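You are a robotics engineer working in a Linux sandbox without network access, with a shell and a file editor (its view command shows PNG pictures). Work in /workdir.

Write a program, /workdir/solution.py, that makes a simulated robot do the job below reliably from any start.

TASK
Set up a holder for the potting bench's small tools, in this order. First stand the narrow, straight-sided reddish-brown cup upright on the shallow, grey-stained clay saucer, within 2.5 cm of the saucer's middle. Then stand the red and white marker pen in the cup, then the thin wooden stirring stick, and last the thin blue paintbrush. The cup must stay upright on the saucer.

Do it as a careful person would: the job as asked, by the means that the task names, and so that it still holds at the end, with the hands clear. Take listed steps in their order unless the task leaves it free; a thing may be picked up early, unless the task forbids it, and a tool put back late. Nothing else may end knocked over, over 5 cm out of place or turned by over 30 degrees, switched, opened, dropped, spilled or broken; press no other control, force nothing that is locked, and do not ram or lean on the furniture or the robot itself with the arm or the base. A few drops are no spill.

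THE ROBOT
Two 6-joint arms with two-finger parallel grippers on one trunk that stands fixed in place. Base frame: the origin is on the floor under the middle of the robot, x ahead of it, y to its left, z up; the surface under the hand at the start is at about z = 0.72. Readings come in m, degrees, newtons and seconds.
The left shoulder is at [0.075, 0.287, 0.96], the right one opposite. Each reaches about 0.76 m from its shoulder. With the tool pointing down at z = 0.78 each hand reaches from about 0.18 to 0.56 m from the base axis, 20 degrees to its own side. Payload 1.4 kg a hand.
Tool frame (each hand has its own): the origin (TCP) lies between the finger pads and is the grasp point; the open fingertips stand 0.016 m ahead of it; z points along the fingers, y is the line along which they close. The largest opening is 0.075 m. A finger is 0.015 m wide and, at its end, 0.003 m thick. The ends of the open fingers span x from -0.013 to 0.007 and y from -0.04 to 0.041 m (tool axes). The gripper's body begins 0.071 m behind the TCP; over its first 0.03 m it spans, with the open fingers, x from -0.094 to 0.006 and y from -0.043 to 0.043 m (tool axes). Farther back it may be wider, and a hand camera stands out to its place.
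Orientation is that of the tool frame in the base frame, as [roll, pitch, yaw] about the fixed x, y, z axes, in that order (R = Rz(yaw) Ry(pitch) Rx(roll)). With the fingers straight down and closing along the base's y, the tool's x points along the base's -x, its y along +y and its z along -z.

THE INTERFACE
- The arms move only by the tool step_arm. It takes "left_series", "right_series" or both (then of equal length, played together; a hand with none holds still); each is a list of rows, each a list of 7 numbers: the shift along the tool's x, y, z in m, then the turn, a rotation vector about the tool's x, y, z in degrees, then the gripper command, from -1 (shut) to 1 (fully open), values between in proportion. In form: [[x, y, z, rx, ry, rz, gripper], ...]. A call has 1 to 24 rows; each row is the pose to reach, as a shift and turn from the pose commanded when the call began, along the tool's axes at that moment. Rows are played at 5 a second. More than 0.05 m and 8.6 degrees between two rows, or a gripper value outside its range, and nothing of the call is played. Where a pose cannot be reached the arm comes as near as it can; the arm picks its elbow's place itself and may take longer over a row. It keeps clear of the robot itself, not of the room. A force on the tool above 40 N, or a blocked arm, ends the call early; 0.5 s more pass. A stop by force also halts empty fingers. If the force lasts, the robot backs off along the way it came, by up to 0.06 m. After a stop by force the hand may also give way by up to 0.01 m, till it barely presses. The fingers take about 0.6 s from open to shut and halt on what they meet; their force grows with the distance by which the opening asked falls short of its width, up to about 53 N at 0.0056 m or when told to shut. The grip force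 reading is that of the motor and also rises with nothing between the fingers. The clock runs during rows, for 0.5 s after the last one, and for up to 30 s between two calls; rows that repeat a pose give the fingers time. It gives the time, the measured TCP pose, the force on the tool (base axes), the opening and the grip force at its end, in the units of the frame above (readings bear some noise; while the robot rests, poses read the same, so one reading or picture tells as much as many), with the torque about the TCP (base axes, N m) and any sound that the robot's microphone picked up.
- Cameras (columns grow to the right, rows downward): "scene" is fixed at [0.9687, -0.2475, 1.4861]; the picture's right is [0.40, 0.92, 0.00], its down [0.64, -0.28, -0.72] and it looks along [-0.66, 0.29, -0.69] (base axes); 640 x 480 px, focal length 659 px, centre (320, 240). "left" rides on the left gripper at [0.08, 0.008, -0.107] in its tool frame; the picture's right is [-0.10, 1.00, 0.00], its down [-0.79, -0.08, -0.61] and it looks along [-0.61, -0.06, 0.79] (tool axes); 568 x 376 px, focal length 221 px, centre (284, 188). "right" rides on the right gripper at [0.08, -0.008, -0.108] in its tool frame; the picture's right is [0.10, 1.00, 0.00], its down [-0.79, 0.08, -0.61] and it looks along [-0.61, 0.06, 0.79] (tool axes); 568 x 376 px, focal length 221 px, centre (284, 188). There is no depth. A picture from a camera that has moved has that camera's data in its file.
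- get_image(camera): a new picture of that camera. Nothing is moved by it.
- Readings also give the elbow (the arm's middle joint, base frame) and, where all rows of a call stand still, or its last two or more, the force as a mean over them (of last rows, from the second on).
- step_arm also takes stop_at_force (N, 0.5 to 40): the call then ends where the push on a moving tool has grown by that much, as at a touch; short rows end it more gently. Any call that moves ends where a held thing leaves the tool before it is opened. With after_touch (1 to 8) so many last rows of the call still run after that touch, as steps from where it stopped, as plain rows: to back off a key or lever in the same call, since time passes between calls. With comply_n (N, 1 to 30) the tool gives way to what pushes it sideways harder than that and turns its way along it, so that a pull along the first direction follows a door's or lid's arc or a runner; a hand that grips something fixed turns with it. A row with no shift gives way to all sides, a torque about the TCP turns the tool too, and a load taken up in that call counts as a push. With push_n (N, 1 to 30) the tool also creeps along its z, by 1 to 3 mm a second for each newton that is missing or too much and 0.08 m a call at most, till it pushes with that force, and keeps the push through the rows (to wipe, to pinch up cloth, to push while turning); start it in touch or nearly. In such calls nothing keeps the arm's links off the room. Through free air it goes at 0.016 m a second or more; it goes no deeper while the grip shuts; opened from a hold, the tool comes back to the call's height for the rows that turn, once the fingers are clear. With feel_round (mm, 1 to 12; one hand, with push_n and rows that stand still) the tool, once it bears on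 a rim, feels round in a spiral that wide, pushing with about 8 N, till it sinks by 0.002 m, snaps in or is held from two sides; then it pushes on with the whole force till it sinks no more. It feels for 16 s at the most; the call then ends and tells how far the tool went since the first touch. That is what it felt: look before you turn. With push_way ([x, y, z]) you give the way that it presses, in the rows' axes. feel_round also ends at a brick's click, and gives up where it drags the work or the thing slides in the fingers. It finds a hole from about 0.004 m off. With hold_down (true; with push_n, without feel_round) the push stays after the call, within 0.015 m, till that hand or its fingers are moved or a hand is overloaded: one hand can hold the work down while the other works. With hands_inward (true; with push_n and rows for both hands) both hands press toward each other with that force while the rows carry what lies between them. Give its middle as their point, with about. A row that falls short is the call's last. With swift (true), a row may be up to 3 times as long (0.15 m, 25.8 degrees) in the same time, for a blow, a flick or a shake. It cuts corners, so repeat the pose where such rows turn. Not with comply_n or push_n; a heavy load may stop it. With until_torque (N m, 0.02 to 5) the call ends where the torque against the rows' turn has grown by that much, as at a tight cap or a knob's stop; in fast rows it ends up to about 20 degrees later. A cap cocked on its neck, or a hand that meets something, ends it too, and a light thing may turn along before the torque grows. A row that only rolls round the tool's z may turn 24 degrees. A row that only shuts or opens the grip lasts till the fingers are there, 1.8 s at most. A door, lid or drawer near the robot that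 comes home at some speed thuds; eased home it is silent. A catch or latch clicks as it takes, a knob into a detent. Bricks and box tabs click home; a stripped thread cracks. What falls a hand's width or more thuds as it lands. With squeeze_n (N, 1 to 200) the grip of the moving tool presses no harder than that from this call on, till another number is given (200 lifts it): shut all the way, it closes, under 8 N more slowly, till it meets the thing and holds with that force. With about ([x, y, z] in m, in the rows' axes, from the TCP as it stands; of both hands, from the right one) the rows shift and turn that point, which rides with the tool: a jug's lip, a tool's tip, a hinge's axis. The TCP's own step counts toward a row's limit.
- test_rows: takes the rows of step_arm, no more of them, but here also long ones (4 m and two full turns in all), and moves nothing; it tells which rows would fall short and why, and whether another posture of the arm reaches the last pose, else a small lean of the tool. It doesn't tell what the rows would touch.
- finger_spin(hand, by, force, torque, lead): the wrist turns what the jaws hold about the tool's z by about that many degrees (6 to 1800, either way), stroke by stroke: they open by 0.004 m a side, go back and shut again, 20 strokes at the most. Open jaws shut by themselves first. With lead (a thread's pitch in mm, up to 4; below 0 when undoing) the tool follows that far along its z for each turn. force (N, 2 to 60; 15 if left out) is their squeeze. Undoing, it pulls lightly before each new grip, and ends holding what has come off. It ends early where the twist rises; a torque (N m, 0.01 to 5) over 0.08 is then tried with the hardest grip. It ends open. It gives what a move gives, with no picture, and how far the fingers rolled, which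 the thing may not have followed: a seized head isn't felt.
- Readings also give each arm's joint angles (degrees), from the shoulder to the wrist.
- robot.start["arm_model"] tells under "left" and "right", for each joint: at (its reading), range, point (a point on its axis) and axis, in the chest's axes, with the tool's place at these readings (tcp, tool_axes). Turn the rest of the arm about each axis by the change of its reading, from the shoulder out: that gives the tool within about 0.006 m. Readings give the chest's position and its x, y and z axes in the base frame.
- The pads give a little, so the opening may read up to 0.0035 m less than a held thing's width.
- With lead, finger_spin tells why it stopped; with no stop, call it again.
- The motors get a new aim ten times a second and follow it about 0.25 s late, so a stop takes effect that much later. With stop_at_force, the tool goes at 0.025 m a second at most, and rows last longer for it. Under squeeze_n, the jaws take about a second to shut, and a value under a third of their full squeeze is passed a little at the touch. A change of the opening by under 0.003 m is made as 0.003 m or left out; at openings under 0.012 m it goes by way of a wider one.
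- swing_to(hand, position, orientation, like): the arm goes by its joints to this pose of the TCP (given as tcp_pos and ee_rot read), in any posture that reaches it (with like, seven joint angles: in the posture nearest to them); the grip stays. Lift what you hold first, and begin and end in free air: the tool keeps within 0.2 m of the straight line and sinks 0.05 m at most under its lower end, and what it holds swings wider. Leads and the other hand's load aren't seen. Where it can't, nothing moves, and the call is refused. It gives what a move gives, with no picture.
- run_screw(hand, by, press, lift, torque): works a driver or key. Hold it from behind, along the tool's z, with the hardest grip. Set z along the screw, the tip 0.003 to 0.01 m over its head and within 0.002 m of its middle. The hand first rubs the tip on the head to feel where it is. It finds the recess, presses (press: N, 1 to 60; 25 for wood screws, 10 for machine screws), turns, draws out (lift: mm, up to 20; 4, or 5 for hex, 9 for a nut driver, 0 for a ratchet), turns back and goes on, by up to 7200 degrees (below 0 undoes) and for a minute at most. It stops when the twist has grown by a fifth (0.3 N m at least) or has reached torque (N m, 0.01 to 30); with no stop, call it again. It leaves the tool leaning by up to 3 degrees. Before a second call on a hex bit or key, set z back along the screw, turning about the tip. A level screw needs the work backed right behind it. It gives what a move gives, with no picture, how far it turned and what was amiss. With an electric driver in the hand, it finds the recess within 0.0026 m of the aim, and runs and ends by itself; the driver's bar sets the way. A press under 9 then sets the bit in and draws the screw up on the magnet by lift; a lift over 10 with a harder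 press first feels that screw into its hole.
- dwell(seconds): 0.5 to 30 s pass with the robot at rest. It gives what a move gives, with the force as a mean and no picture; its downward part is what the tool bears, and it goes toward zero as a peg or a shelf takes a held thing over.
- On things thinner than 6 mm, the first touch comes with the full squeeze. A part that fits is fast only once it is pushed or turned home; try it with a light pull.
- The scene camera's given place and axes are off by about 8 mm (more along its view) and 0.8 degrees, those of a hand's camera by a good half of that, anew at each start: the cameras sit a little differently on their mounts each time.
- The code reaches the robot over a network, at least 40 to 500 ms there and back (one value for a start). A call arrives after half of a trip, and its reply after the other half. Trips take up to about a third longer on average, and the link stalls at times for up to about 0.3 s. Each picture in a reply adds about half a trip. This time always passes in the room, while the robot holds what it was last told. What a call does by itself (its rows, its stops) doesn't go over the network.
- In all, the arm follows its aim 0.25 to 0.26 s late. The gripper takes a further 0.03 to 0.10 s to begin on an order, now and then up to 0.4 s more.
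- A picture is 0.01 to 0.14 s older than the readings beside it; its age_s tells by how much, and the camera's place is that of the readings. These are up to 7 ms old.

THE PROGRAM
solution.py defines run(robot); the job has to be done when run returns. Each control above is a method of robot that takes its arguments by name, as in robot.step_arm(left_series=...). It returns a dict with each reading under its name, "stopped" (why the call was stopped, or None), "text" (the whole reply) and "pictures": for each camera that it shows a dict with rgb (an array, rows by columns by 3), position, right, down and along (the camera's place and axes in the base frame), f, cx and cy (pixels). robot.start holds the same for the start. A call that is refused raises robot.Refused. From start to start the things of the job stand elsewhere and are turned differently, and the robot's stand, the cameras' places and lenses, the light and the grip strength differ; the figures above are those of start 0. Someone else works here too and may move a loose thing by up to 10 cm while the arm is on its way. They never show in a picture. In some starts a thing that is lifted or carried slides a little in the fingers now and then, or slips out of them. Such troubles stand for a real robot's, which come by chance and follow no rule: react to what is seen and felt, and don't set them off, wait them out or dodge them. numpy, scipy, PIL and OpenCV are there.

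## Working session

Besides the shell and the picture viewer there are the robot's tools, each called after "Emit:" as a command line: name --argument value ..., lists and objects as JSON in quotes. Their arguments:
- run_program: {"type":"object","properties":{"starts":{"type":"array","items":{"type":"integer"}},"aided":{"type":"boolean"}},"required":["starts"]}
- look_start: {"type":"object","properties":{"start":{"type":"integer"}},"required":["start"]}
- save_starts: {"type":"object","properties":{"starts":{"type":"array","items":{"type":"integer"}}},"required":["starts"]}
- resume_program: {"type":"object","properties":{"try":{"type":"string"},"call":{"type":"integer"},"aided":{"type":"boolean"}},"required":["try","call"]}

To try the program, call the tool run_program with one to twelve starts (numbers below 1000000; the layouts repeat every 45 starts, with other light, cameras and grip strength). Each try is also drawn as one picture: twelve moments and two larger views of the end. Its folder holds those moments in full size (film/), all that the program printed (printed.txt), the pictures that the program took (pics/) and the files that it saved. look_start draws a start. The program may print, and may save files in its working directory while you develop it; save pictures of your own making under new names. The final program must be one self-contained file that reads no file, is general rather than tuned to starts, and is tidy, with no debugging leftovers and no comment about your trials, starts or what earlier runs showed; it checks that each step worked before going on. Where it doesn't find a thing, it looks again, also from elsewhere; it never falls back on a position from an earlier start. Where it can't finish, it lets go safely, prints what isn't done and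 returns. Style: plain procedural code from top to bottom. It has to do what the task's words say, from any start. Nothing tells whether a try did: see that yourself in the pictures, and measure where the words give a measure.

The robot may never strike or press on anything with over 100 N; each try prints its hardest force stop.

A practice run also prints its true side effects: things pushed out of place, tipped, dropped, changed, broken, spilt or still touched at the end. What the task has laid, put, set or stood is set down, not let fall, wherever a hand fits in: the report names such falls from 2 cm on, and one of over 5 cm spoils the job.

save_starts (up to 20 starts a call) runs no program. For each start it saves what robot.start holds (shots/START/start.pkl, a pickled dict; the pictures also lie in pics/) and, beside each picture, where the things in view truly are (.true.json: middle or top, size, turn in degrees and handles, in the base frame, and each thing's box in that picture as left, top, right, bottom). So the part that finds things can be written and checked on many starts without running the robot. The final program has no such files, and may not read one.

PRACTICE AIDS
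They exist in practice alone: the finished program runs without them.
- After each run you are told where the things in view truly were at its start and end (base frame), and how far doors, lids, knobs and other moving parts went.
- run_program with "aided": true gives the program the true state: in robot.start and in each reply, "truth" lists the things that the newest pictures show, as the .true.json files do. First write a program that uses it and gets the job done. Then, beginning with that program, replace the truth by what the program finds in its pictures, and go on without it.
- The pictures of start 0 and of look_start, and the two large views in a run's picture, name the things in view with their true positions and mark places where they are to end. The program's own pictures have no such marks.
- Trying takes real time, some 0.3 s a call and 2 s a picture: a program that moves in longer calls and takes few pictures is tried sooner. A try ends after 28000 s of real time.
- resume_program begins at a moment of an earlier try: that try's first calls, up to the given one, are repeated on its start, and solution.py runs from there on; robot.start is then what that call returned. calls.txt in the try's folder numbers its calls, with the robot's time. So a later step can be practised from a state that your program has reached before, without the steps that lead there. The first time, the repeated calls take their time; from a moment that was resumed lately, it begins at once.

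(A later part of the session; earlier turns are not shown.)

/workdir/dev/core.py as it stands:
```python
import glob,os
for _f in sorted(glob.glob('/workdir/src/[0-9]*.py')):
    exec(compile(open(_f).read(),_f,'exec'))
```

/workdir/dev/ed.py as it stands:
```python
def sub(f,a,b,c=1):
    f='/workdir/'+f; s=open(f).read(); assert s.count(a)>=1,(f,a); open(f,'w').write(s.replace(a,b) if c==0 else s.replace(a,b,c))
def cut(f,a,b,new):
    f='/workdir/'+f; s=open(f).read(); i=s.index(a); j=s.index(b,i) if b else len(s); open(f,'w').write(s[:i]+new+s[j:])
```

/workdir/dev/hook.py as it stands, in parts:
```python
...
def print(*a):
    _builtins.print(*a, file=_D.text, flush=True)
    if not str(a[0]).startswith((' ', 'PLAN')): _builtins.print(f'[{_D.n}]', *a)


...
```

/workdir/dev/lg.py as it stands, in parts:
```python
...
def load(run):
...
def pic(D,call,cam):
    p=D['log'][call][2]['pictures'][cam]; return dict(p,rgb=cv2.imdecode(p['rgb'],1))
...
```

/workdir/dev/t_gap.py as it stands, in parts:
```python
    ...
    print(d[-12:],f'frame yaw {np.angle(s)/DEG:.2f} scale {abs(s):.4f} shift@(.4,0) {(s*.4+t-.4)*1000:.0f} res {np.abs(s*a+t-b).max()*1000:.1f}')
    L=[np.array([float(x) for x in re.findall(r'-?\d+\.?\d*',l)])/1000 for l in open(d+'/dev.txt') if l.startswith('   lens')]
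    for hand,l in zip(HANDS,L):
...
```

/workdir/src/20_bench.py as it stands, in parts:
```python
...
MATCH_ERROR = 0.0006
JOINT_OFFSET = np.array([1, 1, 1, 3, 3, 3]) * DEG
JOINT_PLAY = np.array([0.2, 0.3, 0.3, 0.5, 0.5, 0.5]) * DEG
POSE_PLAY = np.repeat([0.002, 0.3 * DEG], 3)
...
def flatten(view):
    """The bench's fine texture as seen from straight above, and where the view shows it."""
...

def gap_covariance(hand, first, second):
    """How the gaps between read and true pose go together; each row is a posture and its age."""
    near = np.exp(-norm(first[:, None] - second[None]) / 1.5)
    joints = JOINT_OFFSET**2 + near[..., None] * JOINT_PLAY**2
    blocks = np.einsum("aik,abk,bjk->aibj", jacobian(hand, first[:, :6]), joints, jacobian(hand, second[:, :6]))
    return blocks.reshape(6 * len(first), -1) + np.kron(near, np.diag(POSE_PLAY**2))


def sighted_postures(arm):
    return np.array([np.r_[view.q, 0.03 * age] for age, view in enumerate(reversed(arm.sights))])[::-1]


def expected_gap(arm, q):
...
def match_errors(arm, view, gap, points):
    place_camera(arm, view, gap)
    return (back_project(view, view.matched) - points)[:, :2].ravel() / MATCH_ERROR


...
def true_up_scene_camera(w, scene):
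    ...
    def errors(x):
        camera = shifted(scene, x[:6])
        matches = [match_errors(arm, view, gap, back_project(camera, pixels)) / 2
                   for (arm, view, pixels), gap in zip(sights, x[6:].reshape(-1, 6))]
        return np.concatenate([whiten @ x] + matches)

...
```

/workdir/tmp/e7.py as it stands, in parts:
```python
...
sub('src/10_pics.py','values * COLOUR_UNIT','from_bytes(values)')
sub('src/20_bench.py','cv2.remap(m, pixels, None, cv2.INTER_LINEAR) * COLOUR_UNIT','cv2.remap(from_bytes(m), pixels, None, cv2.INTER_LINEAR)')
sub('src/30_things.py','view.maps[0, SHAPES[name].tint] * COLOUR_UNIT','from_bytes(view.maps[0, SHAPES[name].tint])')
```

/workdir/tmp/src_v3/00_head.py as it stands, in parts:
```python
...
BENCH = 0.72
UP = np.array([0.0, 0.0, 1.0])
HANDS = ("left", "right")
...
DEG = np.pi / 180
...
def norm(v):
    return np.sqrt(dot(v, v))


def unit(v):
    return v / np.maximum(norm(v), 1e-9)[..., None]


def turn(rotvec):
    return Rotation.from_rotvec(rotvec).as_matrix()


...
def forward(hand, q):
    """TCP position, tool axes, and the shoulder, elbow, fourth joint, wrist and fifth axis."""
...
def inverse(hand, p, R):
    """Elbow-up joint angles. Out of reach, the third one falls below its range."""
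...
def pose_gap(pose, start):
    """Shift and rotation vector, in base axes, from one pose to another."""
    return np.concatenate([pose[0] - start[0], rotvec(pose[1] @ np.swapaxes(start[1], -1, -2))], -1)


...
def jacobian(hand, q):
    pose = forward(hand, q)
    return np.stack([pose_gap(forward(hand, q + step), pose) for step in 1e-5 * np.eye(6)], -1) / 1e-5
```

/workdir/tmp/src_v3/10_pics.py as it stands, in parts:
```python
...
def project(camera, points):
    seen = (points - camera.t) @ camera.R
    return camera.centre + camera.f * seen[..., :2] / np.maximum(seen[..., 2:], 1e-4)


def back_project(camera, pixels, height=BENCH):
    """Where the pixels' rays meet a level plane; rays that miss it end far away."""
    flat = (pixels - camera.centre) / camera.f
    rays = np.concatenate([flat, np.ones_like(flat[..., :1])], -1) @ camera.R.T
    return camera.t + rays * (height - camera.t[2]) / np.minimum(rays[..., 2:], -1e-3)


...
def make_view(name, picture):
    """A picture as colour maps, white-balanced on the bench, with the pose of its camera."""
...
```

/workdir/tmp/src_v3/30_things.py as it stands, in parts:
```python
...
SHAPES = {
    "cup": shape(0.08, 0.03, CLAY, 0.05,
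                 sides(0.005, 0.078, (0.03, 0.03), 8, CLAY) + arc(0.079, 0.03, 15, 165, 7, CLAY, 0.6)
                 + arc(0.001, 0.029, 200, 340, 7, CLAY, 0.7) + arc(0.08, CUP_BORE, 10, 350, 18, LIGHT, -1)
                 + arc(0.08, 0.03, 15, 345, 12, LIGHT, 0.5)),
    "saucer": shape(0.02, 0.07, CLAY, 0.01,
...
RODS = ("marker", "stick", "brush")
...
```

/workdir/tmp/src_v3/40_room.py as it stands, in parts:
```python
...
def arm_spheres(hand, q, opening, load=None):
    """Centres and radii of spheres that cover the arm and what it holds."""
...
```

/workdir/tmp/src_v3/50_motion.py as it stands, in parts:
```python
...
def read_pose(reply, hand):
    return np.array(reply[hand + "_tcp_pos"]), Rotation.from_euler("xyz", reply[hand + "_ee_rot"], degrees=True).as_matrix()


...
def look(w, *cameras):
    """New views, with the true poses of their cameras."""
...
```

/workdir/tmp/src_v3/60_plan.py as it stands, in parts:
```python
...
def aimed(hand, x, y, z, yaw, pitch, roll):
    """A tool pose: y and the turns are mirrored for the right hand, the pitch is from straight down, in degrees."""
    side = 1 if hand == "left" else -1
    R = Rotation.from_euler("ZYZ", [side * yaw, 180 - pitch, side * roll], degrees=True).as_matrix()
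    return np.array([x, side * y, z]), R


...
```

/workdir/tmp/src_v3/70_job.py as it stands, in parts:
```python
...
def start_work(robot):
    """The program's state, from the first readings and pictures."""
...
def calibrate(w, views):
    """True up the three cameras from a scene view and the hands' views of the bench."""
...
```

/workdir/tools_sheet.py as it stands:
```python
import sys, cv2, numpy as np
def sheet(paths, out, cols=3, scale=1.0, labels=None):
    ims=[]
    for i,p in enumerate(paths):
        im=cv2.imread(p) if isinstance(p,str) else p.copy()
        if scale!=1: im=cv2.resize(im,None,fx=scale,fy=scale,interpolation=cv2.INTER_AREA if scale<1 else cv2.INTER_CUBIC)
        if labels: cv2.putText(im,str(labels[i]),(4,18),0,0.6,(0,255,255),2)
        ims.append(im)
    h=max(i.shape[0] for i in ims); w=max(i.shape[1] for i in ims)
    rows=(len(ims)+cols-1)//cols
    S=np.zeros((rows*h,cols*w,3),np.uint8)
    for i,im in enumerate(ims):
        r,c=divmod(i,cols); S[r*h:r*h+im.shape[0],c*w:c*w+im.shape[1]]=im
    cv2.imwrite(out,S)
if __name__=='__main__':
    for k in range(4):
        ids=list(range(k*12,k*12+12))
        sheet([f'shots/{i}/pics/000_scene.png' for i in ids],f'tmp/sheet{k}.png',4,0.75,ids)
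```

```bash
cd /workdir && sed -i "s|open(d+'/dev.txt')|open(d+('/dev.txt' if os.path.exists(d+'/dev.txt') else '/printed.txt'))|" dev/t_gap.py && python3 dev/t_gap.py
```

```text
s/007_start1 frame yaw -0.54 scale 1.0064 shift@(.4,0) -1-2j res 0.9
     left offset [ 0.54  0.26  0.19  0.33 -0.41 -1.28] res [0.73 1.6  0.44] [0.2  0.28 0.27] mean res [0.25 0.19 0.05]
     right offset [ 0.25 -0.81  1.23 -1.32 -0.98  2.85] res [0.65 0.95 0.75] [0.25 0.18 0.14] mean res [-0.1  -0.04  0.06]
s/007_start2 frame yaw -0.68 scale 1.0048 shift@(.4,0) 2-3j res 0.9
     left offset [ 0.58  1.78 -1.19  1.88 -0.36  3.14] res [1.07 1.96 0.92] [0.18 0.28 0.23] mean res [ 0.39 -0.03  0.04]
     right offset [ 1.13 -0.89  0.86 -0.97 -2.72  0.48] res [0.85 0.74 0.47] [0.17 0.15 0.2 ] mean res [-0.    0.04  0.07]
s/007_start3 frame yaw -0.88 scale 1.0069 shift@(.4,0) 4-5j res 1.0
     left offset [ 0.53  3.47 -2.91  4.48  1.42  3.27] res [1.08 2.92 1.93] [0.32 0.37 0.31] mean res [0.72 0.04 0.04]
     right offset [ 0.53 -1.84  1.56 -1.45 -1.27  1.62] res [0.58 0.69 1.19] [0.13 0.07 0.24] mean res [-0.2  -0.04  0.04]
/008_start55 frame yaw 0.07 scale 1.0033 shift@(.4,0) 7+1j res 0.6
     left offset [ 1.02  1.7  -1.5   2.39 -0.9  -0.1 ] res [1.41 1.94 0.89] [0.21 0.23 0.32] mean res [0.41 0.28 0.1 ]
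     right offset [-1.02  1.   -0.95  1.7   1.55 -1.57] res [0.83 1.55 0.64] [0.16 0.25 0.21] mean res [ 0.33 -0.07  0.04]
/008_start57 frame yaw 0.42 scale 1.0123 shift@(.4,0) -6+1j res 0.6
     left offset [-0.07 -1.48  1.56 -1.43 -0.18 -2.14] res [0.6  0.29 1.3 ] [0.39 0.14 0.28] mean res [-0.23 -0.01  0.04]
     right offset [-0.26 -1.07  0.83 -0.67  0.59  2.  ] res [0.95 0.55 1.02] [0.13 0.1  0.2 ] mean res [-0.1  -0.25  0.05]
009_start103 frame yaw 2.61 scale 1.0094 shift@(.4,0) -6+13j res 1.2
     left offset [-1.44 -4.2   3.48 -4.78  0.43 -2.67] res [2.26 7.49 6.3 ] [0.37 0.66 0.24] mean res [-5.34 -0.02 -0.11]
     right offset [-1.48  2.04 -1.46  3.17  1.15  0.92] res [0.72 4.25 3.2 ] [0.46 0.24 0.15] mean res [2.65 0.43 0.12]
009_start107 frame yaw -0.34 scale 1.0113 shift@(.4,0) -1-2j res 1.4
     left offset [-1.44 -0.4   0.44 -0.75  3.35 -0.21] res [0.72 0.53 0.9 ] [0.34 0.14 0.11] mean res [-0.07 -0.17 -0.01]
     right offset [-0.52 -1.29  1.22 -1.07  2.02  0.18] res [0.84 1.74 1.82] [0.25 0.13 0.19] mean res [-1.27 -0.07 -0.05]
009_start109 frame yaw 0.00 scale 1.0092 shift@(.4,0) 7+3j res 0.7
     left offset [ 1.71  0.67 -0.32  1.11 -3.36  2.27] res [1.16 2.33 1.07] [0.28 0.15 0.16] mean res [1.05 0.55 0.11]
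     right offset [-0.14  0.94 -0.79  1.36 -0.32 -2.91] res [0.72 2.14 1.81] [0.32 0.08 0.13] mean res [1.27 0.5  0.04]
009_start117 frame yaw -0.24 scale 1.0089 shift@(.4,0) 3+1j res 1.1
     left offset [ 1.17  0.3  -0.16  1.09 -1.91 -0.61] res [0.61 1.32 1.12] [0.28 0.2  0.13] mean res [0.65 0.16 0.06]
     right offset [ 0.72 -0.09  0.08  0.18 -1.32 -0.98] res [1.1  0.76 0.56] [0.29 0.2  0.13] mean res [-0.11  0.43 -0.03]
009_start121 frame yaw 0.71 scale 1.0157 shift@(.4,0) -8+6j res 0.9
     left offset [-0.83 -3.8   3.14 -3.58  0.9  -4.24] res [2.37 5.2  4.76] [0.23 0.21 0.14] mean res [-3.69  1.41 -0.04]
     right offset [-0.15 -0.75  0.85 -0.57  0.64  0.55] res [0.53 1.03 1.35] [0.33 0.15 0.13] mean res [-0.75 -0.14 -0.02]
009_start123 frame yaw -0.09 scale 1.0151 shift@(.4,0) -4-2j res 1.1
     left offset [-0.77 -1.04  0.52 -0.74  1.06  1.42] res [0.92 1.92 1.61] [0.3  0.16 0.16] mean res [-1.23 -0.05 -0.04]
     right offset [-0.2  -1.62  1.67 -1.49  0.98  1.98] res [0.76 1.76 2.17] [0.39 0.1  0.12] mean res [-1.32 -0.61 -0.05]
009_start127 frame yaw -0.56 scale 1.0052 shift@(.4,0) 5-1j res 0.5
     left offset [ 2.75  2.48 -2.13  3.35 -2.42  4.75] res [2.73 5.04 3.24] [0.26 1.29 0.79] mean res [ 1.67 -0.26  0.12]
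     right offset [ 0.08 -0.3   0.31 -0.31  0.02 -1.47] res [0.59 0.74 0.65] [0.28 0.22 0.2 ] mean res [-0.18  0.04 -0.03]
/009_start97 frame yaw -1.31 scale 0.9992 shift@(.4,0) 11-11j res 1.7
     left offset [ 0.45  2.23 -0.9   2.15  0.81  0.83] res [1.54 4.96 3.34] [0.63 0.17 0.15] mean res [ 3.11 -0.38  0.18]
     right offset [-0.62  0.09  0.15  0.51  1.04  0.58] res [0.37 1.21 0.57] [0.19 0.37 0.15] mean res [ 0.55 -0.29  0.03]
rms [0.99 1.78 1.48 2.06 1.52 2.12] mean [ 0.1  -0.1   0.22  0.18 -0.01  0.33]
```

```bash
cd /workdir && cat > dev/t_gap2.py <<'E'
import sys; sys.path.insert(0,'/workdir/dev')
from lg import *
import re
data=[]
for d in sorted(glob.glob('/workdir/runs/00[7-9]*')):
    try: D=load(d)
    except Exception as e: continue
    if not D['fits']: continue
    n0=D['fits'][0]['n']; F=[f for f in D['fits'] if f['n']==n0 and f['truth'] and f['state']==('lying' if f['name'] in RODS else 'standing')]
    A=np.array([(f['foot']+f['axis']*SHAPES[f['name']].length/2)[:2] for f in F]); B=np.array([f['truth']['centre'][:2] for f in F])
    a,b=A@[1,1j],B@[1,1j]; s,t=np.linalg.lstsq(np.c_[a,np.ones(len(a))],b,rcond=None)[0]
    txt=open(d+('/dev.txt' if os.path.exists(d+'/dev.txt') else '/printed.txt')).read()
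    exact={int(m) for m in re.findall(r'\[(\d+)\] view \w+ exact=True n=\d\d\d',txt)}
    L=[np.array([float(x) for x in re.findall(r'-?\d+\.?\d*',l)])/1000 for l in txt.split('\n') if l.startswith('   lens')]
    V={v['call']:v for f in D['fits'] for v in f['views'] if v['call'] in exact}
    for hand,l in zip(HANDS,L):
        if 'start97' in d and hand=='left': continue
        r=D['log'][0][2]; p,R=read_pose(r,hand); v=make_view(hand,pic(D,0,hand)); mount=((v.t-p)@R,R.T@v.R)
        Q=[];G=[];C=[]
        for c_,v in sorted(V.items()):
            if v['name']!=hand: continue
            P=D['log'][v['call']][2]['pictures'][hand]; Rc=np.stack([P['right'],P['down'],P['along']],1); Rc=Rotation.from_matrix(Rc).as_matrix(); Rr=Rc@mount[1].T
            q=inverse(hand,np.array(P['position'])-Rr@mount[0],Rr)
            c=s*(v['t'][0]+1j*v['t'][1])+t; tt=np.array([c.real,c.imag,BENCH+(v['t'][2]-BENCH)*abs(s)]); Rt=turn(np.angle(s)*UP)@v['R']@mount[1].T
            Q.append(q); G.append(pose_gap((tt-Rt@(mount[0]+l),Rt),forward(hand,q))); C.append(c_)
        data.append((d[-12:],hand,np.array(Q),np.array(G),C))
pickle.dump(data,open('/workdir/tmp/gaps.pkl','wb'))
for name,hand,Q,G,C in data:
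    if '103' in name or ('121' in name and hand=='left'):
        print(name,hand); p,R,_=forward(hand,Q)
        for i in list(range(6))+list(range(len(Q)-5,len(Q))): print('  ',C[i],(Q[i]/DEG).round(),(G[i,:3]*1000).round(1),(G[i,3:]/DEG).round(1),'tool',(G[i,:3]@R[i]*1000).round(1),(G[i,3:]@R[i]/DEG).round(1))
E
python3 dev/t_gap2.py
```

```text
009_start103 left
   7 [ -5.  -3. 106.  54. -10.  38.] [-1.2 -1.6 11.3] [-0.5 -6.1  1.6] tool [ -4.9  -0.8 -10.4] [-4.4 -4.6 -0.3]
   9 [-41.  19.  90.  73.  -2. -24.] [ -5.1 -17.5  -1.8] [-3.3 -4.4  1.4] tool [ -0.4 -18.2   2.1] [ 1.9 -5.3 -1.3]
   11 [-52.  -5. 117.  56.  30. -65.] [-10.4 -20.6   5.9] [-4.9 -3.3  1.4] tool [ 10.1 -16.7 -13.7] [ 4.1 -1.8 -4.2]
   13 [-23.  30.  72.  76.   6. -80.] [ -1.5 -10.9   3.9] [-2.4 -5.2  1.1] tool [ 9.5 -4.8 -4.8] [ 5.5 -0.8 -1.7]
   15 [  9.   7.  96.  68.  -8. -59.] [-0.3  2.9  6.8] [ 0.8 -5.6  1.1] tool [-2.3  0.  -7.1] [ 4.9 -2.9 -0.3]
   18 [-10. -26. 132.  52.   9.  30.] [-2.1 -5.7  9.7] [-1.4 -6.3  1.4] tool [ -4.5  -2.5 -10.2] [-3.3 -5.2 -2.4]
   230 [ 12.  11.  92.  71.  -8. -51.] [-0.5  4.   4.7] [ 1.1 -5.5  1.1] tool [-3.1  1.5 -5.2] [ 4.4 -3.7 -0.2]
   233 [ -6. -29. 133.  56.   9.  31.] [-1.4 -4.4  8.3] [-0.9 -6.5  1.4] tool [-3.3 -1.8 -8.7] [-3.5 -5.3 -2.4]
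   238 [-17.  13. 121.  44. -30.  74.] [-0.3 -6.1  4.2] [-1.4 -6.   1.5] tool [-7.4 -0.4 -0.7] [-6.  -1.2  1.7]
   241 [-17.  18. 125.  36. -30.  75.] [-0.6 -6.   4.3] [-1.4 -5.9  1.4] tool [-7.3 -0.7 -0.8] [-5.9 -1.2  1.8]
   253 [-24.  44.  83.  30.  -0.   0.] [-3.1 -6.8  8.4] [-2.1 -5.1  1.4] tool [-3.2 -7.5 -7.8] [-0.7 -5.5 -1.2]
009_start103 right
   21 [  5.  -3. 106.  54.  10. -38.] [-3.6 -1.3 -4.7] [ 1.4  3.9 -2.1] tool [5.1 2.  2.6] [-2.6  2.1  3.2]
   23 [47. 13. 93. 67. -3. 30.] [  2.  -11.4  -2.9] [-2.5  3.2 -2.4] tool [  1.7 -11.5   2.3] [1.7 3.8 2.3]
   25 [ 59.  -8. 119.  48. -32.  72.] [  3.8 -13.8 -10.1] [-2.5  2.9 -1.8] tool [ -1.4 -13.8  10.6] [ 3.9  1.7 -0.2]
   27 [30. 28. 73. 69. -8. 88.] [-0.1 -8.2 -4.9] [-1.2  4.  -2. ] tool [-6.3 -5.3  5. ] [4.3 0.7 1.6]
   29 [ -4.   2. 101.  60.   5.  66.] [-1.9  1.4 -3.1] [ 1.7  4.  -2. ] tool [ 2.1 -2.1  2.5] [3.2 2.3 2.7]
   32 [ 19. -32. 135.  46. -15. -21.] [-3.  -2.9 -9.2] [ 0.8  3.4 -1.5] tool [7.5 2.7 6.2] [-2.   2.9  1.4]
   98 [ 29.  42.  91.  -7. -33.  22.] [  4.5  -9.9 -17. ] [-0.5  3.6 -0.5] tool [11.8 -9.1 13.6] [ 1.   3.4 -0.7]
   117 [ 10.   7.  97.  57.   5. -32.] [-3.9 -3.7 -4.3] [ 1.   3.8 -2.2] tool [6.5 0.4 2.3] [-2.5  2.4  2.8]
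   119 [51. 27. 71. 80. -1. 19.] [  4.  -11.8  -1.6] [-2.7  2.8 -2.6] tool [  2.8 -12.2   1.5] [1.  3.8 2.5]
   121 [ 66.  -2. 113.  55. -38.  73.] [  5.7 -14.8  -9.5] [-2.9  2.3 -1.9] tool [ -0.8 -13.9  12.2] [ 3.8  1.7 -0.6]
   123 [27. 26. 73. 63. -9. 62.] [-1.  -7.  -5.8] [-0.7  4.  -1.9] tool [-1.7 -7.4  5. ] [3.5 2.4 1.5]
009_start121 left
   7 [ -5.  -3. 106.  54. -10.  38.] [-3.5  2.2  7.8] [-1.4 -3.8  3.5] tool [ 0.5  0.  -8.8] [-3.1 -3.3 -2.9]
   9 [-43.  15.  91.  74.   0. -24.] [-6.  -8.8  0.2] [-2.3 -4.1  3.5] tool [  2.9 -10.3  -0.2] [ 0.9 -4.6 -3.5]
   11 [-55.  -6. 118.  56.  31. -68.] [ -7.7 -10.3   6.6] [-5.  -3.8  3. ] tool [  5.1  -7.9 -11. ] [ 3.3 -2.3 -5.7]
   13 [-26.  30.  70.  77.   6. -83.] [-1.  -5.7  4.4] [-1.4 -4.5  3.2] tool [ 4.8 -2.4 -4.9] [ 4.1 -1.3 -3.7]
   15 [  7.   5.  98.  68.  -7. -61.] [1.4 5.4 5.1] [ 0.4 -3.6  3.3] tool [-5.4 -0.3 -5.3] [ 3.3 -2.4 -2.8]
   18 [-14. -29. 132.  53.  12.  27.] [-3.2 -0.5  5.9] [-2.5 -5.2  3.3] tool [ 0.4 -0.  -6.8] [-2.4 -4.2 -4.6]
   151 [-49.  32. 110.  26. -14.  42.] [-8.8 -5.3  4.5] [-2.4 -2.6  3.6] tool [-6.7 -8.7 -2.2] [-3.7 -2.4 -2.5]
   172 [-10.  49.  65.  52. -35. -44.] [-4.3 -0.4  4.8] [-0.1 -1.9  2.9] tool [ 4.9 -1.  -4. ] [ 1.5 -2.9 -1.2]
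   177 [-10.  49.  65.  52. -35. -44.] [-4.3 -0.3  4.8] [-0.1 -1.9  2.9] tool [ 5. -1. -4.] [ 1.5 -2.9 -1.2]
   181 [-10.  49.  65.  52. -35. -44.] [-4.3 -0.4  4.8] [-0.1 -1.9  2.9] tool [ 4.9 -1.  -4. ] [ 1.5 -2.9 -1.2]
   187 [-10.  49.  65.  52. -35. -44.] [-4.3 -0.4  4.8] [-0.1 -1.9  2.9] tool [ 5. -1. -4.] [ 1.5 -2.9 -1.2]
```

```bash
cd /workdir && cat > dev/t_gap3.py <<'E'
import sys; sys.path.insert(0,'/workdir/dev')
from lg import *
data=pickle.load(open('/workdir/tmp/gaps.pkl','rb'))
W=1/np.repeat([0.001,0.2*DEG],3); P=[]
for name,hand,Q,G,C in data:
    J=jacobian(hand,Q); p,R,_=forward(hand,Q); n=len(Q)
    T=np.tile(np.eye(6)[:,:3],(n,1,1))*0.001/DEG; M=np.zeros((n,6,3)); M[:,3:]=R
    s=''
    for A,pr in ((J,[5]*6),(np.concatenate([J,T,M],2),[5]*6+[30]*3+[0.45]*3)):
        o=np.linalg.lstsq(np.r_[(A*W[:,None]).reshape(6*n,-1),np.diag(1/np.array(pr)/DEG)],np.r_[(G*W).ravel(),np.zeros(len(pr))],rcond=None)[0]; e=G-A@o
        s+=f' res {np.sqrt((e[:,:3]**2).mean())*1000:.1f}mm {np.sqrt((e[:,3:]**2).mean())/DEG:.2f}'
    print(name,hand[0],n,(o/DEG).round(1),s); P.append(o/DEG*([1]*12 if hand=='left' else [-1,1,1,1,-1,-1,1,-1,1,1,1,1]))
P=np.array(P); print('rms',np.sqrt((P**2).mean(0)),'\nmean',P.mean(0)); print(np.corrcoef(P[:,:9].T))
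E
python3 dev/t_gap3.py
```

```text
s/007_start1 l 17 [ 0.3 -0.3  0.3  1.3 -0.2 -3.   4.9  1.9 -3.1  0.3 -0.2  1.6]  res 2.0mm 0.34 res 1.5mm 0.29
s/007_start1 r 12 [-0.2  0.2 -0.  -0.9 -0.5  2.4 -4.1  0.1 -0.5  0.3 -0.2 -0. ]  res 1.2mm 0.23 res 0.7mm 0.12
s/007_start2 l 9 [ 0.4 -0.   0.4  2.4 -0.   2.5  9.4 -2.8 -1.2  0.3 -0.3  0.5]  res 2.2mm 0.28 res 0.9mm 0.21
s/007_start2 r 17 [ 0.9 -0.   0.4 -1.1 -2.8  0.5 -2.9  0.1  2.2 -0.3 -0.2 -0.3]  res 1.0mm 0.25 res 0.8mm 0.23
s/007_start3 l 14 [-0.   1.1 -1.1  5.5  1.5  3.2 11.9 -2.2 -2.6  0.1 -0.  -0.6]  res 4.6mm 0.47 res 2.9mm 0.41
s/007_start3 r 5 [-0.1 -0.1  0.4 -1.9 -1.2  1.2 -8.   0.3  3.6 -0.  -0.1 -0.1]  res 2.1mm 0.19 res 0.8mm 0.19
/008_start55 l 21 [ 0.4  0.7  0.7  1.4 -0.9 -1.2  7.9  2.5  4.5 -0.1 -0.2  0.5]  res 2.0mm 0.35 res 1.3mm 0.23
/008_start55 r 32 [-0.5 -0.5  1.1  1.1  1.3 -0.6  8.  -0.7  0.4 -0.2  0.3 -0.6]  res 2.1mm 0.26 res 1.1mm 0.20
/008_start57 l 23 [ 0.4  0.1  0.3 -2.  -0.2 -1.6 -7.8  0.8  3.   0.3  0.4 -0.1]  res 1.9mm 0.30 res 0.8mm 0.13
/008_start57 r 16 [-0.3  0.4 -0.3 -1.   0.6  2.3 -5.1 -3.2  2.3  0.   0.1 -0.3]  res 1.5mm 0.17 res 0.6mm 0.14
009_start103 l 45 [  0.8   0.3   0.2  -6.5  -0.2   0.3 -27.1  -3.6   6.   -0.4   0.2  -0.8]  res 7.1mm 0.61 res 1.5mm 0.21
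009_start103 r 21 [-0.7  0.8  1.3  2.2  1.2  1.9 10.4 -1.3  6.9  0.3 -0.4 -0.2]  res 3.5mm 0.39 res 1.7mm 0.28
009_start107 l 40 [-1.  -0.3  1.  -1.1  3.4 -0.1 -0.2 -2.5  2.2  0.3 -0.2  0.4]  res 1.3mm 0.33 res 1.2mm 0.30
009_start107 r 42 [-1.1 -0.1  0.8 -2.1  2.  -1.1 -7.3  1.   3.4 -0.   0.3  0.8]  res 2.3mm 0.25 res 0.8mm 0.16
009_start109 l 65 [ 0.9  0.1  0.8  0.7 -3.4  2.   5.1  3.3  2.8 -0.2 -0.2 -0.5]  res 1.8mm 0.23 res 0.9mm 0.17
009_start109 r 61 [-0.3  0.   1.6  0.1 -0.2 -3.6  5.   2.9  6.2  0.1 -0.2  0.5]  res 1.8mm 0.21 res 0.8mm 0.19
009_start117 l 32 [ 0.9  0.3 -0.3  1.4 -2.  -1.1  2.5  2.6 -1.2 -0.2 -0.1  0.2]  res 1.2mm 0.25 res 1.0mm 0.19
009_start117 r 22 [-0.2  0.2 -0.6  0.8 -0.8 -2.6 -1.3  4.1 -1.7  0.2 -0.5  0.7]  res 1.5mm 0.35 res 0.7mm 0.14
009_start121 l 24 [ -0.5  -0.1   0.3  -4.5   0.8  -4.2 -17.6   6.7   3.8  -0.2  -0.2   0.1]  res 5.1mm 0.32 res 0.7mm 0.15
009_start121 r 21 [-0.5  0.1  0.1 -0.4  0.8 -0.3 -3.3  0.1  0.   0.  -0.3  0.5]  res 1.2mm 0.27 res 0.8mm 0.21
009_start123 l 22 [-0.1  0.3 -0.4 -1.1  1.   1.5 -6.7 -0.8  1.5 -0.   0.   0.7]  res 1.8mm 0.21 res 0.7mm 0.18
009_start123 r 23 [-0.4 -0.  -0.4 -0.7  1.1  2.1 -5.8 -3.1 -2.1 -0.3 -0.5 -0.3]  res 2.2mm 0.35 res 1.1mm 0.26
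009_start127 l 5 [ 1.6  1.2  0.2  3.8 -2.   3.5 13.9  0.7  4.2  0.5 -0.3  0.1]  res 2.0mm 0.52 res 0.3mm 0.06
009_start127 r 29 [ 0.  -0.4  0.2 -0.4 -0.1 -2.1 -1.1  0.7 -1.5 -0.1  0.5  0.5]  res 0.9mm 0.33 res 0.8mm 0.21
/009_start97 r 43 [-0.2 -0.1 -0.4  1.4  0.8  0.2  2.5 -0.8 -3.  -0.4  0.   0.8]  res 1.3mm 0.29 res 0.9mm 0.20
rms [0.64 0.44 0.68 2.42 1.5  2.13 9.18 2.49 3.3  0.25 0.27 0.57] 
mean [ 0.3   0.16  0.27 -0.05 -0.18  0.06 -0.66  0.26  1.45  0.   -0.09  0.16]
[[ 1.    0.4   0.07  0.24 -0.89  0.26  0.22  0.07  0.16]
 [ 0.4   1.   -0.28  0.47 -0.18  0.24  0.34 -0.01  0.24]
 [ 0.07 -0.28  1.   -0.16 -0.13  0.01  0.13 -0.    0.67]
 [ 0.24  0.47 -0.16  1.   -0.19  0.42  0.95 -0.06 -0.38]
 [-0.89 -0.18 -0.13 -0.19  1.   -0.07 -0.22 -0.4  -0.08]
 [ 0.26  0.24  0.01  0.42 -0.07  1.    0.4  -0.66 -0.02]
 [ 0.22  0.34  0.13  0.95 -0.22  0.4   1.   -0.03 -0.22]
 [ 0.07 -0.01 -0.   -0.06 -0.4  -0.66 -0.03  1.    0.04]
 [ 0.16  0.24  0.67 -0.38 -0.08 -0.02 -0.22  0.04  1.  ]]
```

```bash
cd /workdir && cat > dev/t_cal.py <<'E'
import sys; sys.path.insert(0,'/workdir/dev')
import lg,core
from lg import *
import re
for a in sys.argv[1:]: exec(a,vars(core))
class Rb:
    def __init__(s,D): s.D=D; s.start=dict(D['log'][0][2],pictures={c:pic(D,0,c) for c in ('scene','left','right')})
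    def swing_to(s,**k): return s.start
    def get_image(s,camera): return dict(pictures={camera:pic(s.D,s.n,camera)})
out=[]
for d in sorted(glob.glob('/workdir/runs/00[7-9]*')):
    try: D=load(d)
    except Exception as e: continue
    if not D['fits']: continue
    n0=D['fits'][0]['n']; F=[f for f in D['fits'] if f['n']==n0 and f['truth'] and f['state']==('lying' if f['name'] in RODS else 'standing')]
    A=np.array([(f['foot']+f['axis']*SHAPES[f['name']].length/2)[:2] for f in F]); B=np.array([f['truth']['centre'][:2] for f in F])
    a,b=A@[1,1j],B@[1,1j]; s,t=np.linalg.lstsq(np.c_[a,np.ones(len(a))],b,rcond=None)[0]
    v=F[0]['views'][0]; c=s*(v['t'][0]+1j*v['t'][1])+t; true=Record(t=np.array([c.real,c.imag,BENCH+(v['t'][2]-BENCH)*abs(s)]),R=turn(np.angle(s)*UP)@v['R'])
    rb=Rb(D); w=start_work(rb); views=[]; given=w.scene
    for v in F[0]['views'][:-1]:
        rb.n=v['call']; views+=look(w,v['name'])
        if len(views)==1: w.map=flatten(views[0])
    calibrate(w,views)
    true.f,true.centre=given.f,given.centre; res=''
    for cam in (given,w.scene):
        P=np.array([[x,y,BENCH] for x in (0.3,0.45,0.6) for y in (-0.25,0,0.25)]); E=back_project(cam,project(true,P))
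        s2,t2=np.linalg.lstsq(np.c_[P[:,:2]@[1,1j],np.ones(9)],E[:,:2]@[1,1j],rcond=None)[0]
        r=[np.angle(s2)/DEG,(abs(s2)-1)*100,abs(s2*.45+t2-.45)*1000]; res+=' | yaw %5.2f scale %5.2f%% shift %4.1f'%tuple(r)
    out.append(r); print(d[-12:],res,'given off',(true.t-given.t)@given.R*1000,flush=True)
out=np.array(out); print('rms',np.sqrt((out**2).mean(0)),'mean',out.mean(0))
E
python3 - <<'E'
import sys; sys.path.insert(0,'dev')
from ed import *
sub('src/20_bench.py','JOINT_OFFSET = np.array([1, 1, 1, 3, 3, 3]) * DEG','JOINT_OFFSET = np.array([0.7, 0.5, 0.7, 3, 2.5, 2.5]) * DEG\nPOSE_OFFSET = np.repeat([0.004, 0.3 * DEG], 3)\nTOOL_DOWN = np.array([0, 0, 100, 80, 0, 0]) * DEG')
cut('src/20_bench.py','def gap_covariance','def sighted_postures','''def gap_covariance(hand, first, second):
    """How the gaps between read and true pose go together; each row is a posture and its age.

    The joints' offsets turn the tool, but hardly shift it while it points down.
    """
    near = np.exp(-norm(first[:, None] - second[None]) / 1.5)
    levers = [jacobian(hand, q[:, :6]) - jacobian(hand, TOOL_DOWN) * (np.arange(6) < 3)[:, None] for q in (first, second)]
    blocks = np.einsum("aik,abk,bjk->aibj", levers[0], JOINT_OFFSET**2 + near[..., None] * JOINT_PLAY**2, levers[1])
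    return blocks.reshape(6 * len(first), -1) + np.kron(near, np.diag(POSE_PLAY**2)) + np.kron(near**0, np.diag(POSE_OFFSET**2))


''')
E
time python3 dev/t_cal.py
```

```text
s/007_start1  | yaw  1.11 scale  3.05% shift 25.8 | yaw  0.27 scale -0.51% shift  0.9 given off [-7.95  8.14  8.21]
s/007_start2  | yaw  0.83 scale  2.32% shift 28.1 | yaw  0.03 scale -0.46% shift  0.9 given off [-3.22  2.18  3.74]
s/007_start3  | yaw -0.77 scale  0.52% shift 28.8 | yaw -0.26 scale -0.81% shift  0.6 given off [ 2.95  3.45 -9.6 ]
/008_start55  | yaw -0.56 scale  2.58% shift 21.6 | yaw -0.17 scale -0.23% shift  0.8 given off [5.81 8.39 6.48]
/008_start57  | yaw -1.48 scale -1.70% shift  6.8 | yaw -0.30 scale -0.85% shift  1.2 given off [ 3.48  4.6  -8.29]
009_start103  | yaw  0.79 scale  1.35% shift 12.6 | yaw  0.29 scale -1.25% shift  1.8 given off [-5.49 -7.29 20.61]
009_start107  | yaw  0.34 scale  1.03% shift 11.7 | yaw  0.40 scale -1.64% shift  4.5 given off [ 3.9  -3.51 15.32]
009_start109  | yaw -0.69 scale -0.66% shift  4.0 | yaw -0.14 scale -1.11% shift  1.3 given off [-1.74  3.82 -7.33]
009_start117  | yaw -0.19 scale  2.15% shift 12.9 | yaw -0.13 scale -1.09% shift  1.3 given off [-4.58 10.98 13.27]
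009_start121  | yaw -0.45 scale  0.51% shift 17.3 | yaw  0.41 scale -1.29% shift  0.4 given off [-10.42  -0.41   6.31]
009_start123  | yaw  0.97 scale -2.49% shift 22.1 | yaw  0.30 scale -1.67% shift  2.0 given off [  1.47 -12.89 -12.12]
009_start127  | yaw -0.72 scale -0.51% shift 13.2 | yaw -0.12 scale -0.50% shift  1.7 given off [ 3.   -2.88 -5.62]
/009_start97  | yaw -0.32 scale -0.17% shift  3.3 | yaw  0.37 scale -1.47% shift  1.1 given off [-10.8    2.93   1.48]
rms [0.27 1.09 1.73] mean [ 0.07 -0.99  1.42]
real	1m55.998s
user	2m8.494s
sys	0m0.723s
```

```bash
cd /workdir && python3 - <<'E'
import sys; sys.path.insert(0,'dev')
from ed import *
sub('src/20_bench.py','''        matches = [match_errors(arm, view, gap, back_project(camera, pixels)) / 2
''','''        scale = (camera.t[2] - BENCH) / (scene.t[2] - BENCH)
        matches = [match_errors(arm, view, gap, back_project(camera, pixels)) / (2 * scale)
''')
E
time python3 dev/t_cal.py
```

```text
s/007_start1  | yaw  1.11 scale  3.05% shift 25.8 | yaw  0.27 scale  0.70% shift  1.8 given off [-7.95  8.14  8.21]
s/007_start2  | yaw  0.83 scale  2.32% shift 28.1 | yaw  0.03 scale  0.46% shift  2.3 given off [-3.22  2.18  3.74]
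s/007_start3  | yaw -0.77 scale  0.52% shift 28.8 | yaw -0.26 scale -0.05% shift  1.3 given off [ 2.95  3.45 -9.6 ]
/008_start55  | yaw -0.56 scale  2.58% shift 21.6 | yaw -0.17 scale  0.60% shift  1.3 given off [5.81 8.39 6.48]
/008_start57  | yaw -1.48 scale -1.70% shift  6.8 | yaw -0.31 scale  0.14% shift  0.0 given off [ 3.48  4.6  -8.29]
009_start103  | yaw  0.79 scale  1.35% shift 12.6 | yaw  0.28 scale -0.08% shift  2.9 given off [-5.49 -7.29 20.61]
009_start107  | yaw  0.34 scale  1.03% shift 11.7 | yaw  0.39 scale  0.04% shift  2.6 given off [ 3.9  -3.51 15.32]
009_start109  | yaw -0.69 scale -0.66% shift  4.0 | yaw -0.14 scale -0.44% shift  1.1 given off [-1.74  3.82 -7.33]
009_start117  | yaw -0.19 scale  2.15% shift 12.9 | yaw -0.13 scale -0.13% shift  2.6 given off [-4.58 10.98 13.27]
009_start121  | yaw -0.45 scale  0.51% shift 17.3 | yaw  0.40 scale -0.12% shift  1.2 given off [-10.42  -0.41   6.31]
009_start123  | yaw  0.97 scale -2.49% shift 22.1 | yaw  0.29 scale -0.37% shift  1.2 given off [  1.47 -12.89 -12.12]
009_start127  | yaw -0.72 scale -0.51% shift 13.2 | yaw -0.12 scale -0.04% shift  1.0 given off [ 3.   -2.88 -5.62]
/009_start97  | yaw -0.32 scale -0.17% shift  3.3 | yaw  0.32 scale  0.10% shift  1.3 given off [-10.8    2.93   1.48]
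rms [0.26 0.34 1.75] mean [0.07 0.06 1.58]
real	2m15.485s
user	2m22.952s
sys	0m1.605s
```

```bash
cd /workdir && cat dev/truth.py | head -30; cat > tmp/v1.py <<'E'
import sys; sys.path.insert(0,'/workdir/dev')
from lg import *
import json
S=[]
for i in range(45):
    s=pickle.load(open(f'/workdir/shots/{i}/start.pkl','rb')); T={}
    for f in glob.glob(f'/workdir/shots/{i}/**/*.true.json',recursive=True):
        x=json.load(open(f)); x=x['things'] if isinstance(x,dict) else x
        for t in x:
            if t['name'] in ('stick cup','clay saucer','marker pen','stirring stick','art brush'): T[t['name']]=t['centre']
    S.append((np.array(s['pictures']['scene']['position']),np.array(list(T.values()))))
    print(i,S[-1][0].round(2),np.round(s['left_tcp_pos'],2),np.round(s['right_tcp_pos'],2)) if i%4==0 else 0
print(np.array([s[0] for s in S]).round(2).tolist())
for rp in [(0.29,0.3,1.0,0,0,0),(0.22,0.3,1.0,0,10,0),(0.2,0.3,1.0,0,10,0),(0.2,0.33,0.98,0,10,0),(0.19,0.3,0.97,0,5,0),(0.2,0.3,1.04,0,15,0)]:
    sp=[arm_spheres(h,inverse(h,*aimed(h,*rp)),0.075) for h in HANDS]; C=np.r_[sp[0][0],sp[1][0]]; r=np.r_[sp[0][1],sp[1][1]]; hid=[]
    for i,(cam,P) in enumerate(S):
        u=unit(P-cam); t=(C-cam)@u.T; d=norm((C-cam)[:,None]-t[...,None]*u[None])-r[:,None]
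        if d.min()<0.03: hid.append(i)
    print(rp,(inverse('left',*aimed('left',*rp))/DEG).round(),hid,'xmin',(C[:,0]-r).min().round(2))
E
python3 tmp/v1.py
```

```text
import json,numpy as np
def truth(i):
    T={}
    for c in ['scene','left','right']:
        for t in json.load(open(f'/workdir/shots/{i}/pics/000_{c}.true.json'))['things']:
            T.setdefault(t['name'],t)
    return T
def axis(t):
    a=np.radians(t['yaw']+(90 if t['name']=='stirring stick' else 0)); return np.array([np.cos(a),np.sin(a),0])
0 [ 0.97 -0.25  1.49] [0.26 0.08 0.99] [ 0.25 -0.48  1.01]
4 [0.98 0.16 1.45] [0.31 0.14 0.99] [ 0.31 -0.13  0.99]
8 [0.67 0.48 1.42] [0.31 0.11 0.99] [ 0.3  -0.14  0.99]
12 [ 1.11 -0.01  1.38] [0.29 0.15 0.99] [ 0.27 -0.46  1.01]
16 [0.99 0.12 1.51] [0.3  0.14 1.03] [ 0.3  -0.13  0.99]
20 [ 1.04 -0.4   1.36] [0.26 0.09 1.03] [ 0.26 -0.46  0.99]
24 [ 0.63 -0.86  1.79] [0.3  0.14 0.99] [ 0.27 -0.45  0.99]
28 [ 1.02 -0.29  1.38] [0.27 0.07 1.02] [ 0.32 -0.24  0.99]
32 [0.68 0.5  1.46] [0.27 0.06 0.99] [ 0.33 -0.22  0.99]
36 [1.02 0.01 1.38] [0.27 0.05 1.02] [ 0.33 -0.22  0.99]
40 [ 0.88 -0.42  1.53] [0.3  0.15 0.99] [ 0.26 -0.47  1.02]
44 [ 1.01 -0.46  1.35] [0.32 0.11 0.99] [ 0.33 -0.22  0.99]
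[[0.97, -0.25, 1.49], [1.08, -0.29, 1.47], [0.68, -0.54, 1.58], [0.9, -0.22, 1.47], [0.98, 0.16, 1.45], [0.81, 0.32, 1.48], [0.83, -0.17, 1.59], [0.86, -0.42, 1.53], [0.67, 0.48, 1.42], [0.95, 0.11, 1.48], [1.05, -0.19, 1.42], [0.86, -0.41, 1.52], [1.11, -0.01, 1.38], [1.36, -0.08, 1.62], [0.93, -0.06, 1.55], [0.95, 0.33, 1.39], [0.99, 0.12, 1.51], [1.35, -0.37, 1.6], [1.06, -0.13, 1.4], [0.85, 0.4, 1.44], [1.04, -0.4, 1.36], [1.0, 0.2, 1.33], [1.02, 0.01, 1.44], [0.72, 0.49, 1.52], [0.63, -0.86, 1.79], [1.17, -0.44, 1.68], [0.96, -0.54, 1.41], [0.76, -0.47, 1.54], [1.02, -0.29, 1.38], [0.85, -0.42, 1.53], [0.94, 0.38, 1.42], [1.17, 0.2, 1.73], [0.68, 0.5, 1.46], [0.91, -0.4, 1.48], [0.84, 0.55, 1.36], [0.95, -0.37, 1.48], [1.02, 0.01, 1.38], [0.82, -0.13, 1.58], [1.09, -0.06, 1.38], [0.85, 0.53, 1.38], [0.88, -0.42, 1.53], [1.07, -0.3, 1.32], [0.97, 0.29, 1.44], [0.82, -0.35, 1.58], [1.01, -0.46, 1.35]]
(0.29, 0.3, 1.0, 0, 0, 0) [  0.   1. 100.  80.   0.   0.] [] xmin 0.03
(0.22, 0.3, 1.0, 0, 10, 0) [  0. -24. 118.  76.   0.   0.] [] xmin -0.08
(0.2, 0.3, 1.0, 0, 10, 0) [  0. -28. 120.  78.   0.   0.] [] xmin -0.1
(0.2, 0.33, 0.98, 0, 10, 0) [ 11. -28. 125.  74.  -2.  11.] [] xmin -0.09
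(0.19, 0.3, 0.97, 0, 5, 0) [  0. -27. 127.  75.   0.   0.] [] xmin -0.09
(0.2, 0.3, 1.04, 0, 15, 0) [  0. -30. 112.  83.   0.   0.] [] xmin -0.1
```

```bash
cd /workdir && cat >> tmp/v1.py <<'E'
cams=[np.array(load(d)['log'][0][2]['pictures']['scene']['position']) for d in sorted(glob.glob('/workdir/runs/009*'))]
print(np.round(cams,2).tolist())
cams+= [np.array(pickle.load(open(f,'rb'))['pictures']['scene']['position']) for f in glob.glob('/workdir/shots/*/start.pkl')]
for rp in [(0.29,0.3,1.0,0,0,0),(0.22,0.3,1.0,0,10,0),(0.2,0.3,1.0,0,10,0),(0.2,0.33,0.98,0,10,0),(0.19,0.3,0.97,0,5,0),(0.2,0.3,1.04,0,15,0)]:
    sp=[arm_spheres(h,inverse(h,*aimed(h,*rp)),0.075) for h in HANDS]; C=np.r_[sp[0][0],sp[1][0]]; r=np.r_[sp[0][1],sp[1][1]]; hid=[]
    for cam in cams:
        P=np.concatenate([s[1] for s in S])
        u=unit(P-cam); t=(C-cam)@u.T; d=norm((C-cam)[:,None]-t[...,None]*u[None])-r[:,None]
        if (d.min(0)<0.02).any(): hid.append((cam.round(2).tolist(),int((d.min(0)<0.02).sum())))
    print(rp,hid)
E
python3 tmp/v1.py | tail -7
```

```text
[[0.58, -0.53, 1.52], [0.28, -0.77, 1.36], [1.08, -0.08, 1.34], [0.59, -0.7, 1.43], [0.9, 0.22, 1.52], [0.72, -0.57, 1.5], [1.01, -0.14, 1.54], [1.02, 0.18, 1.34]]
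(0.29, 0.3, 1.0, 0, 0, 0) [([0.58, -0.53, 1.52], 13), ([0.28, -0.77, 1.36], 57), ([0.59, -0.7, 1.43], 1), ([0.68, -0.54, 1.58], 1), ([0.63, -0.86, 1.79], 21)]
(0.22, 0.3, 1.0, 0, 10, 0) [([0.28, -0.77, 1.36], 8)]
(0.2, 0.3, 1.0, 0, 10, 0) [([0.28, -0.77, 1.36], 1)]
(0.2, 0.33, 0.98, 0, 10, 0) [([0.28, -0.77, 1.36], 11)]
(0.19, 0.3, 0.97, 0, 5, 0) [([0.28, -0.77, 1.36], 9)]
(0.2, 0.3, 1.04, 0, 15, 0) []
```

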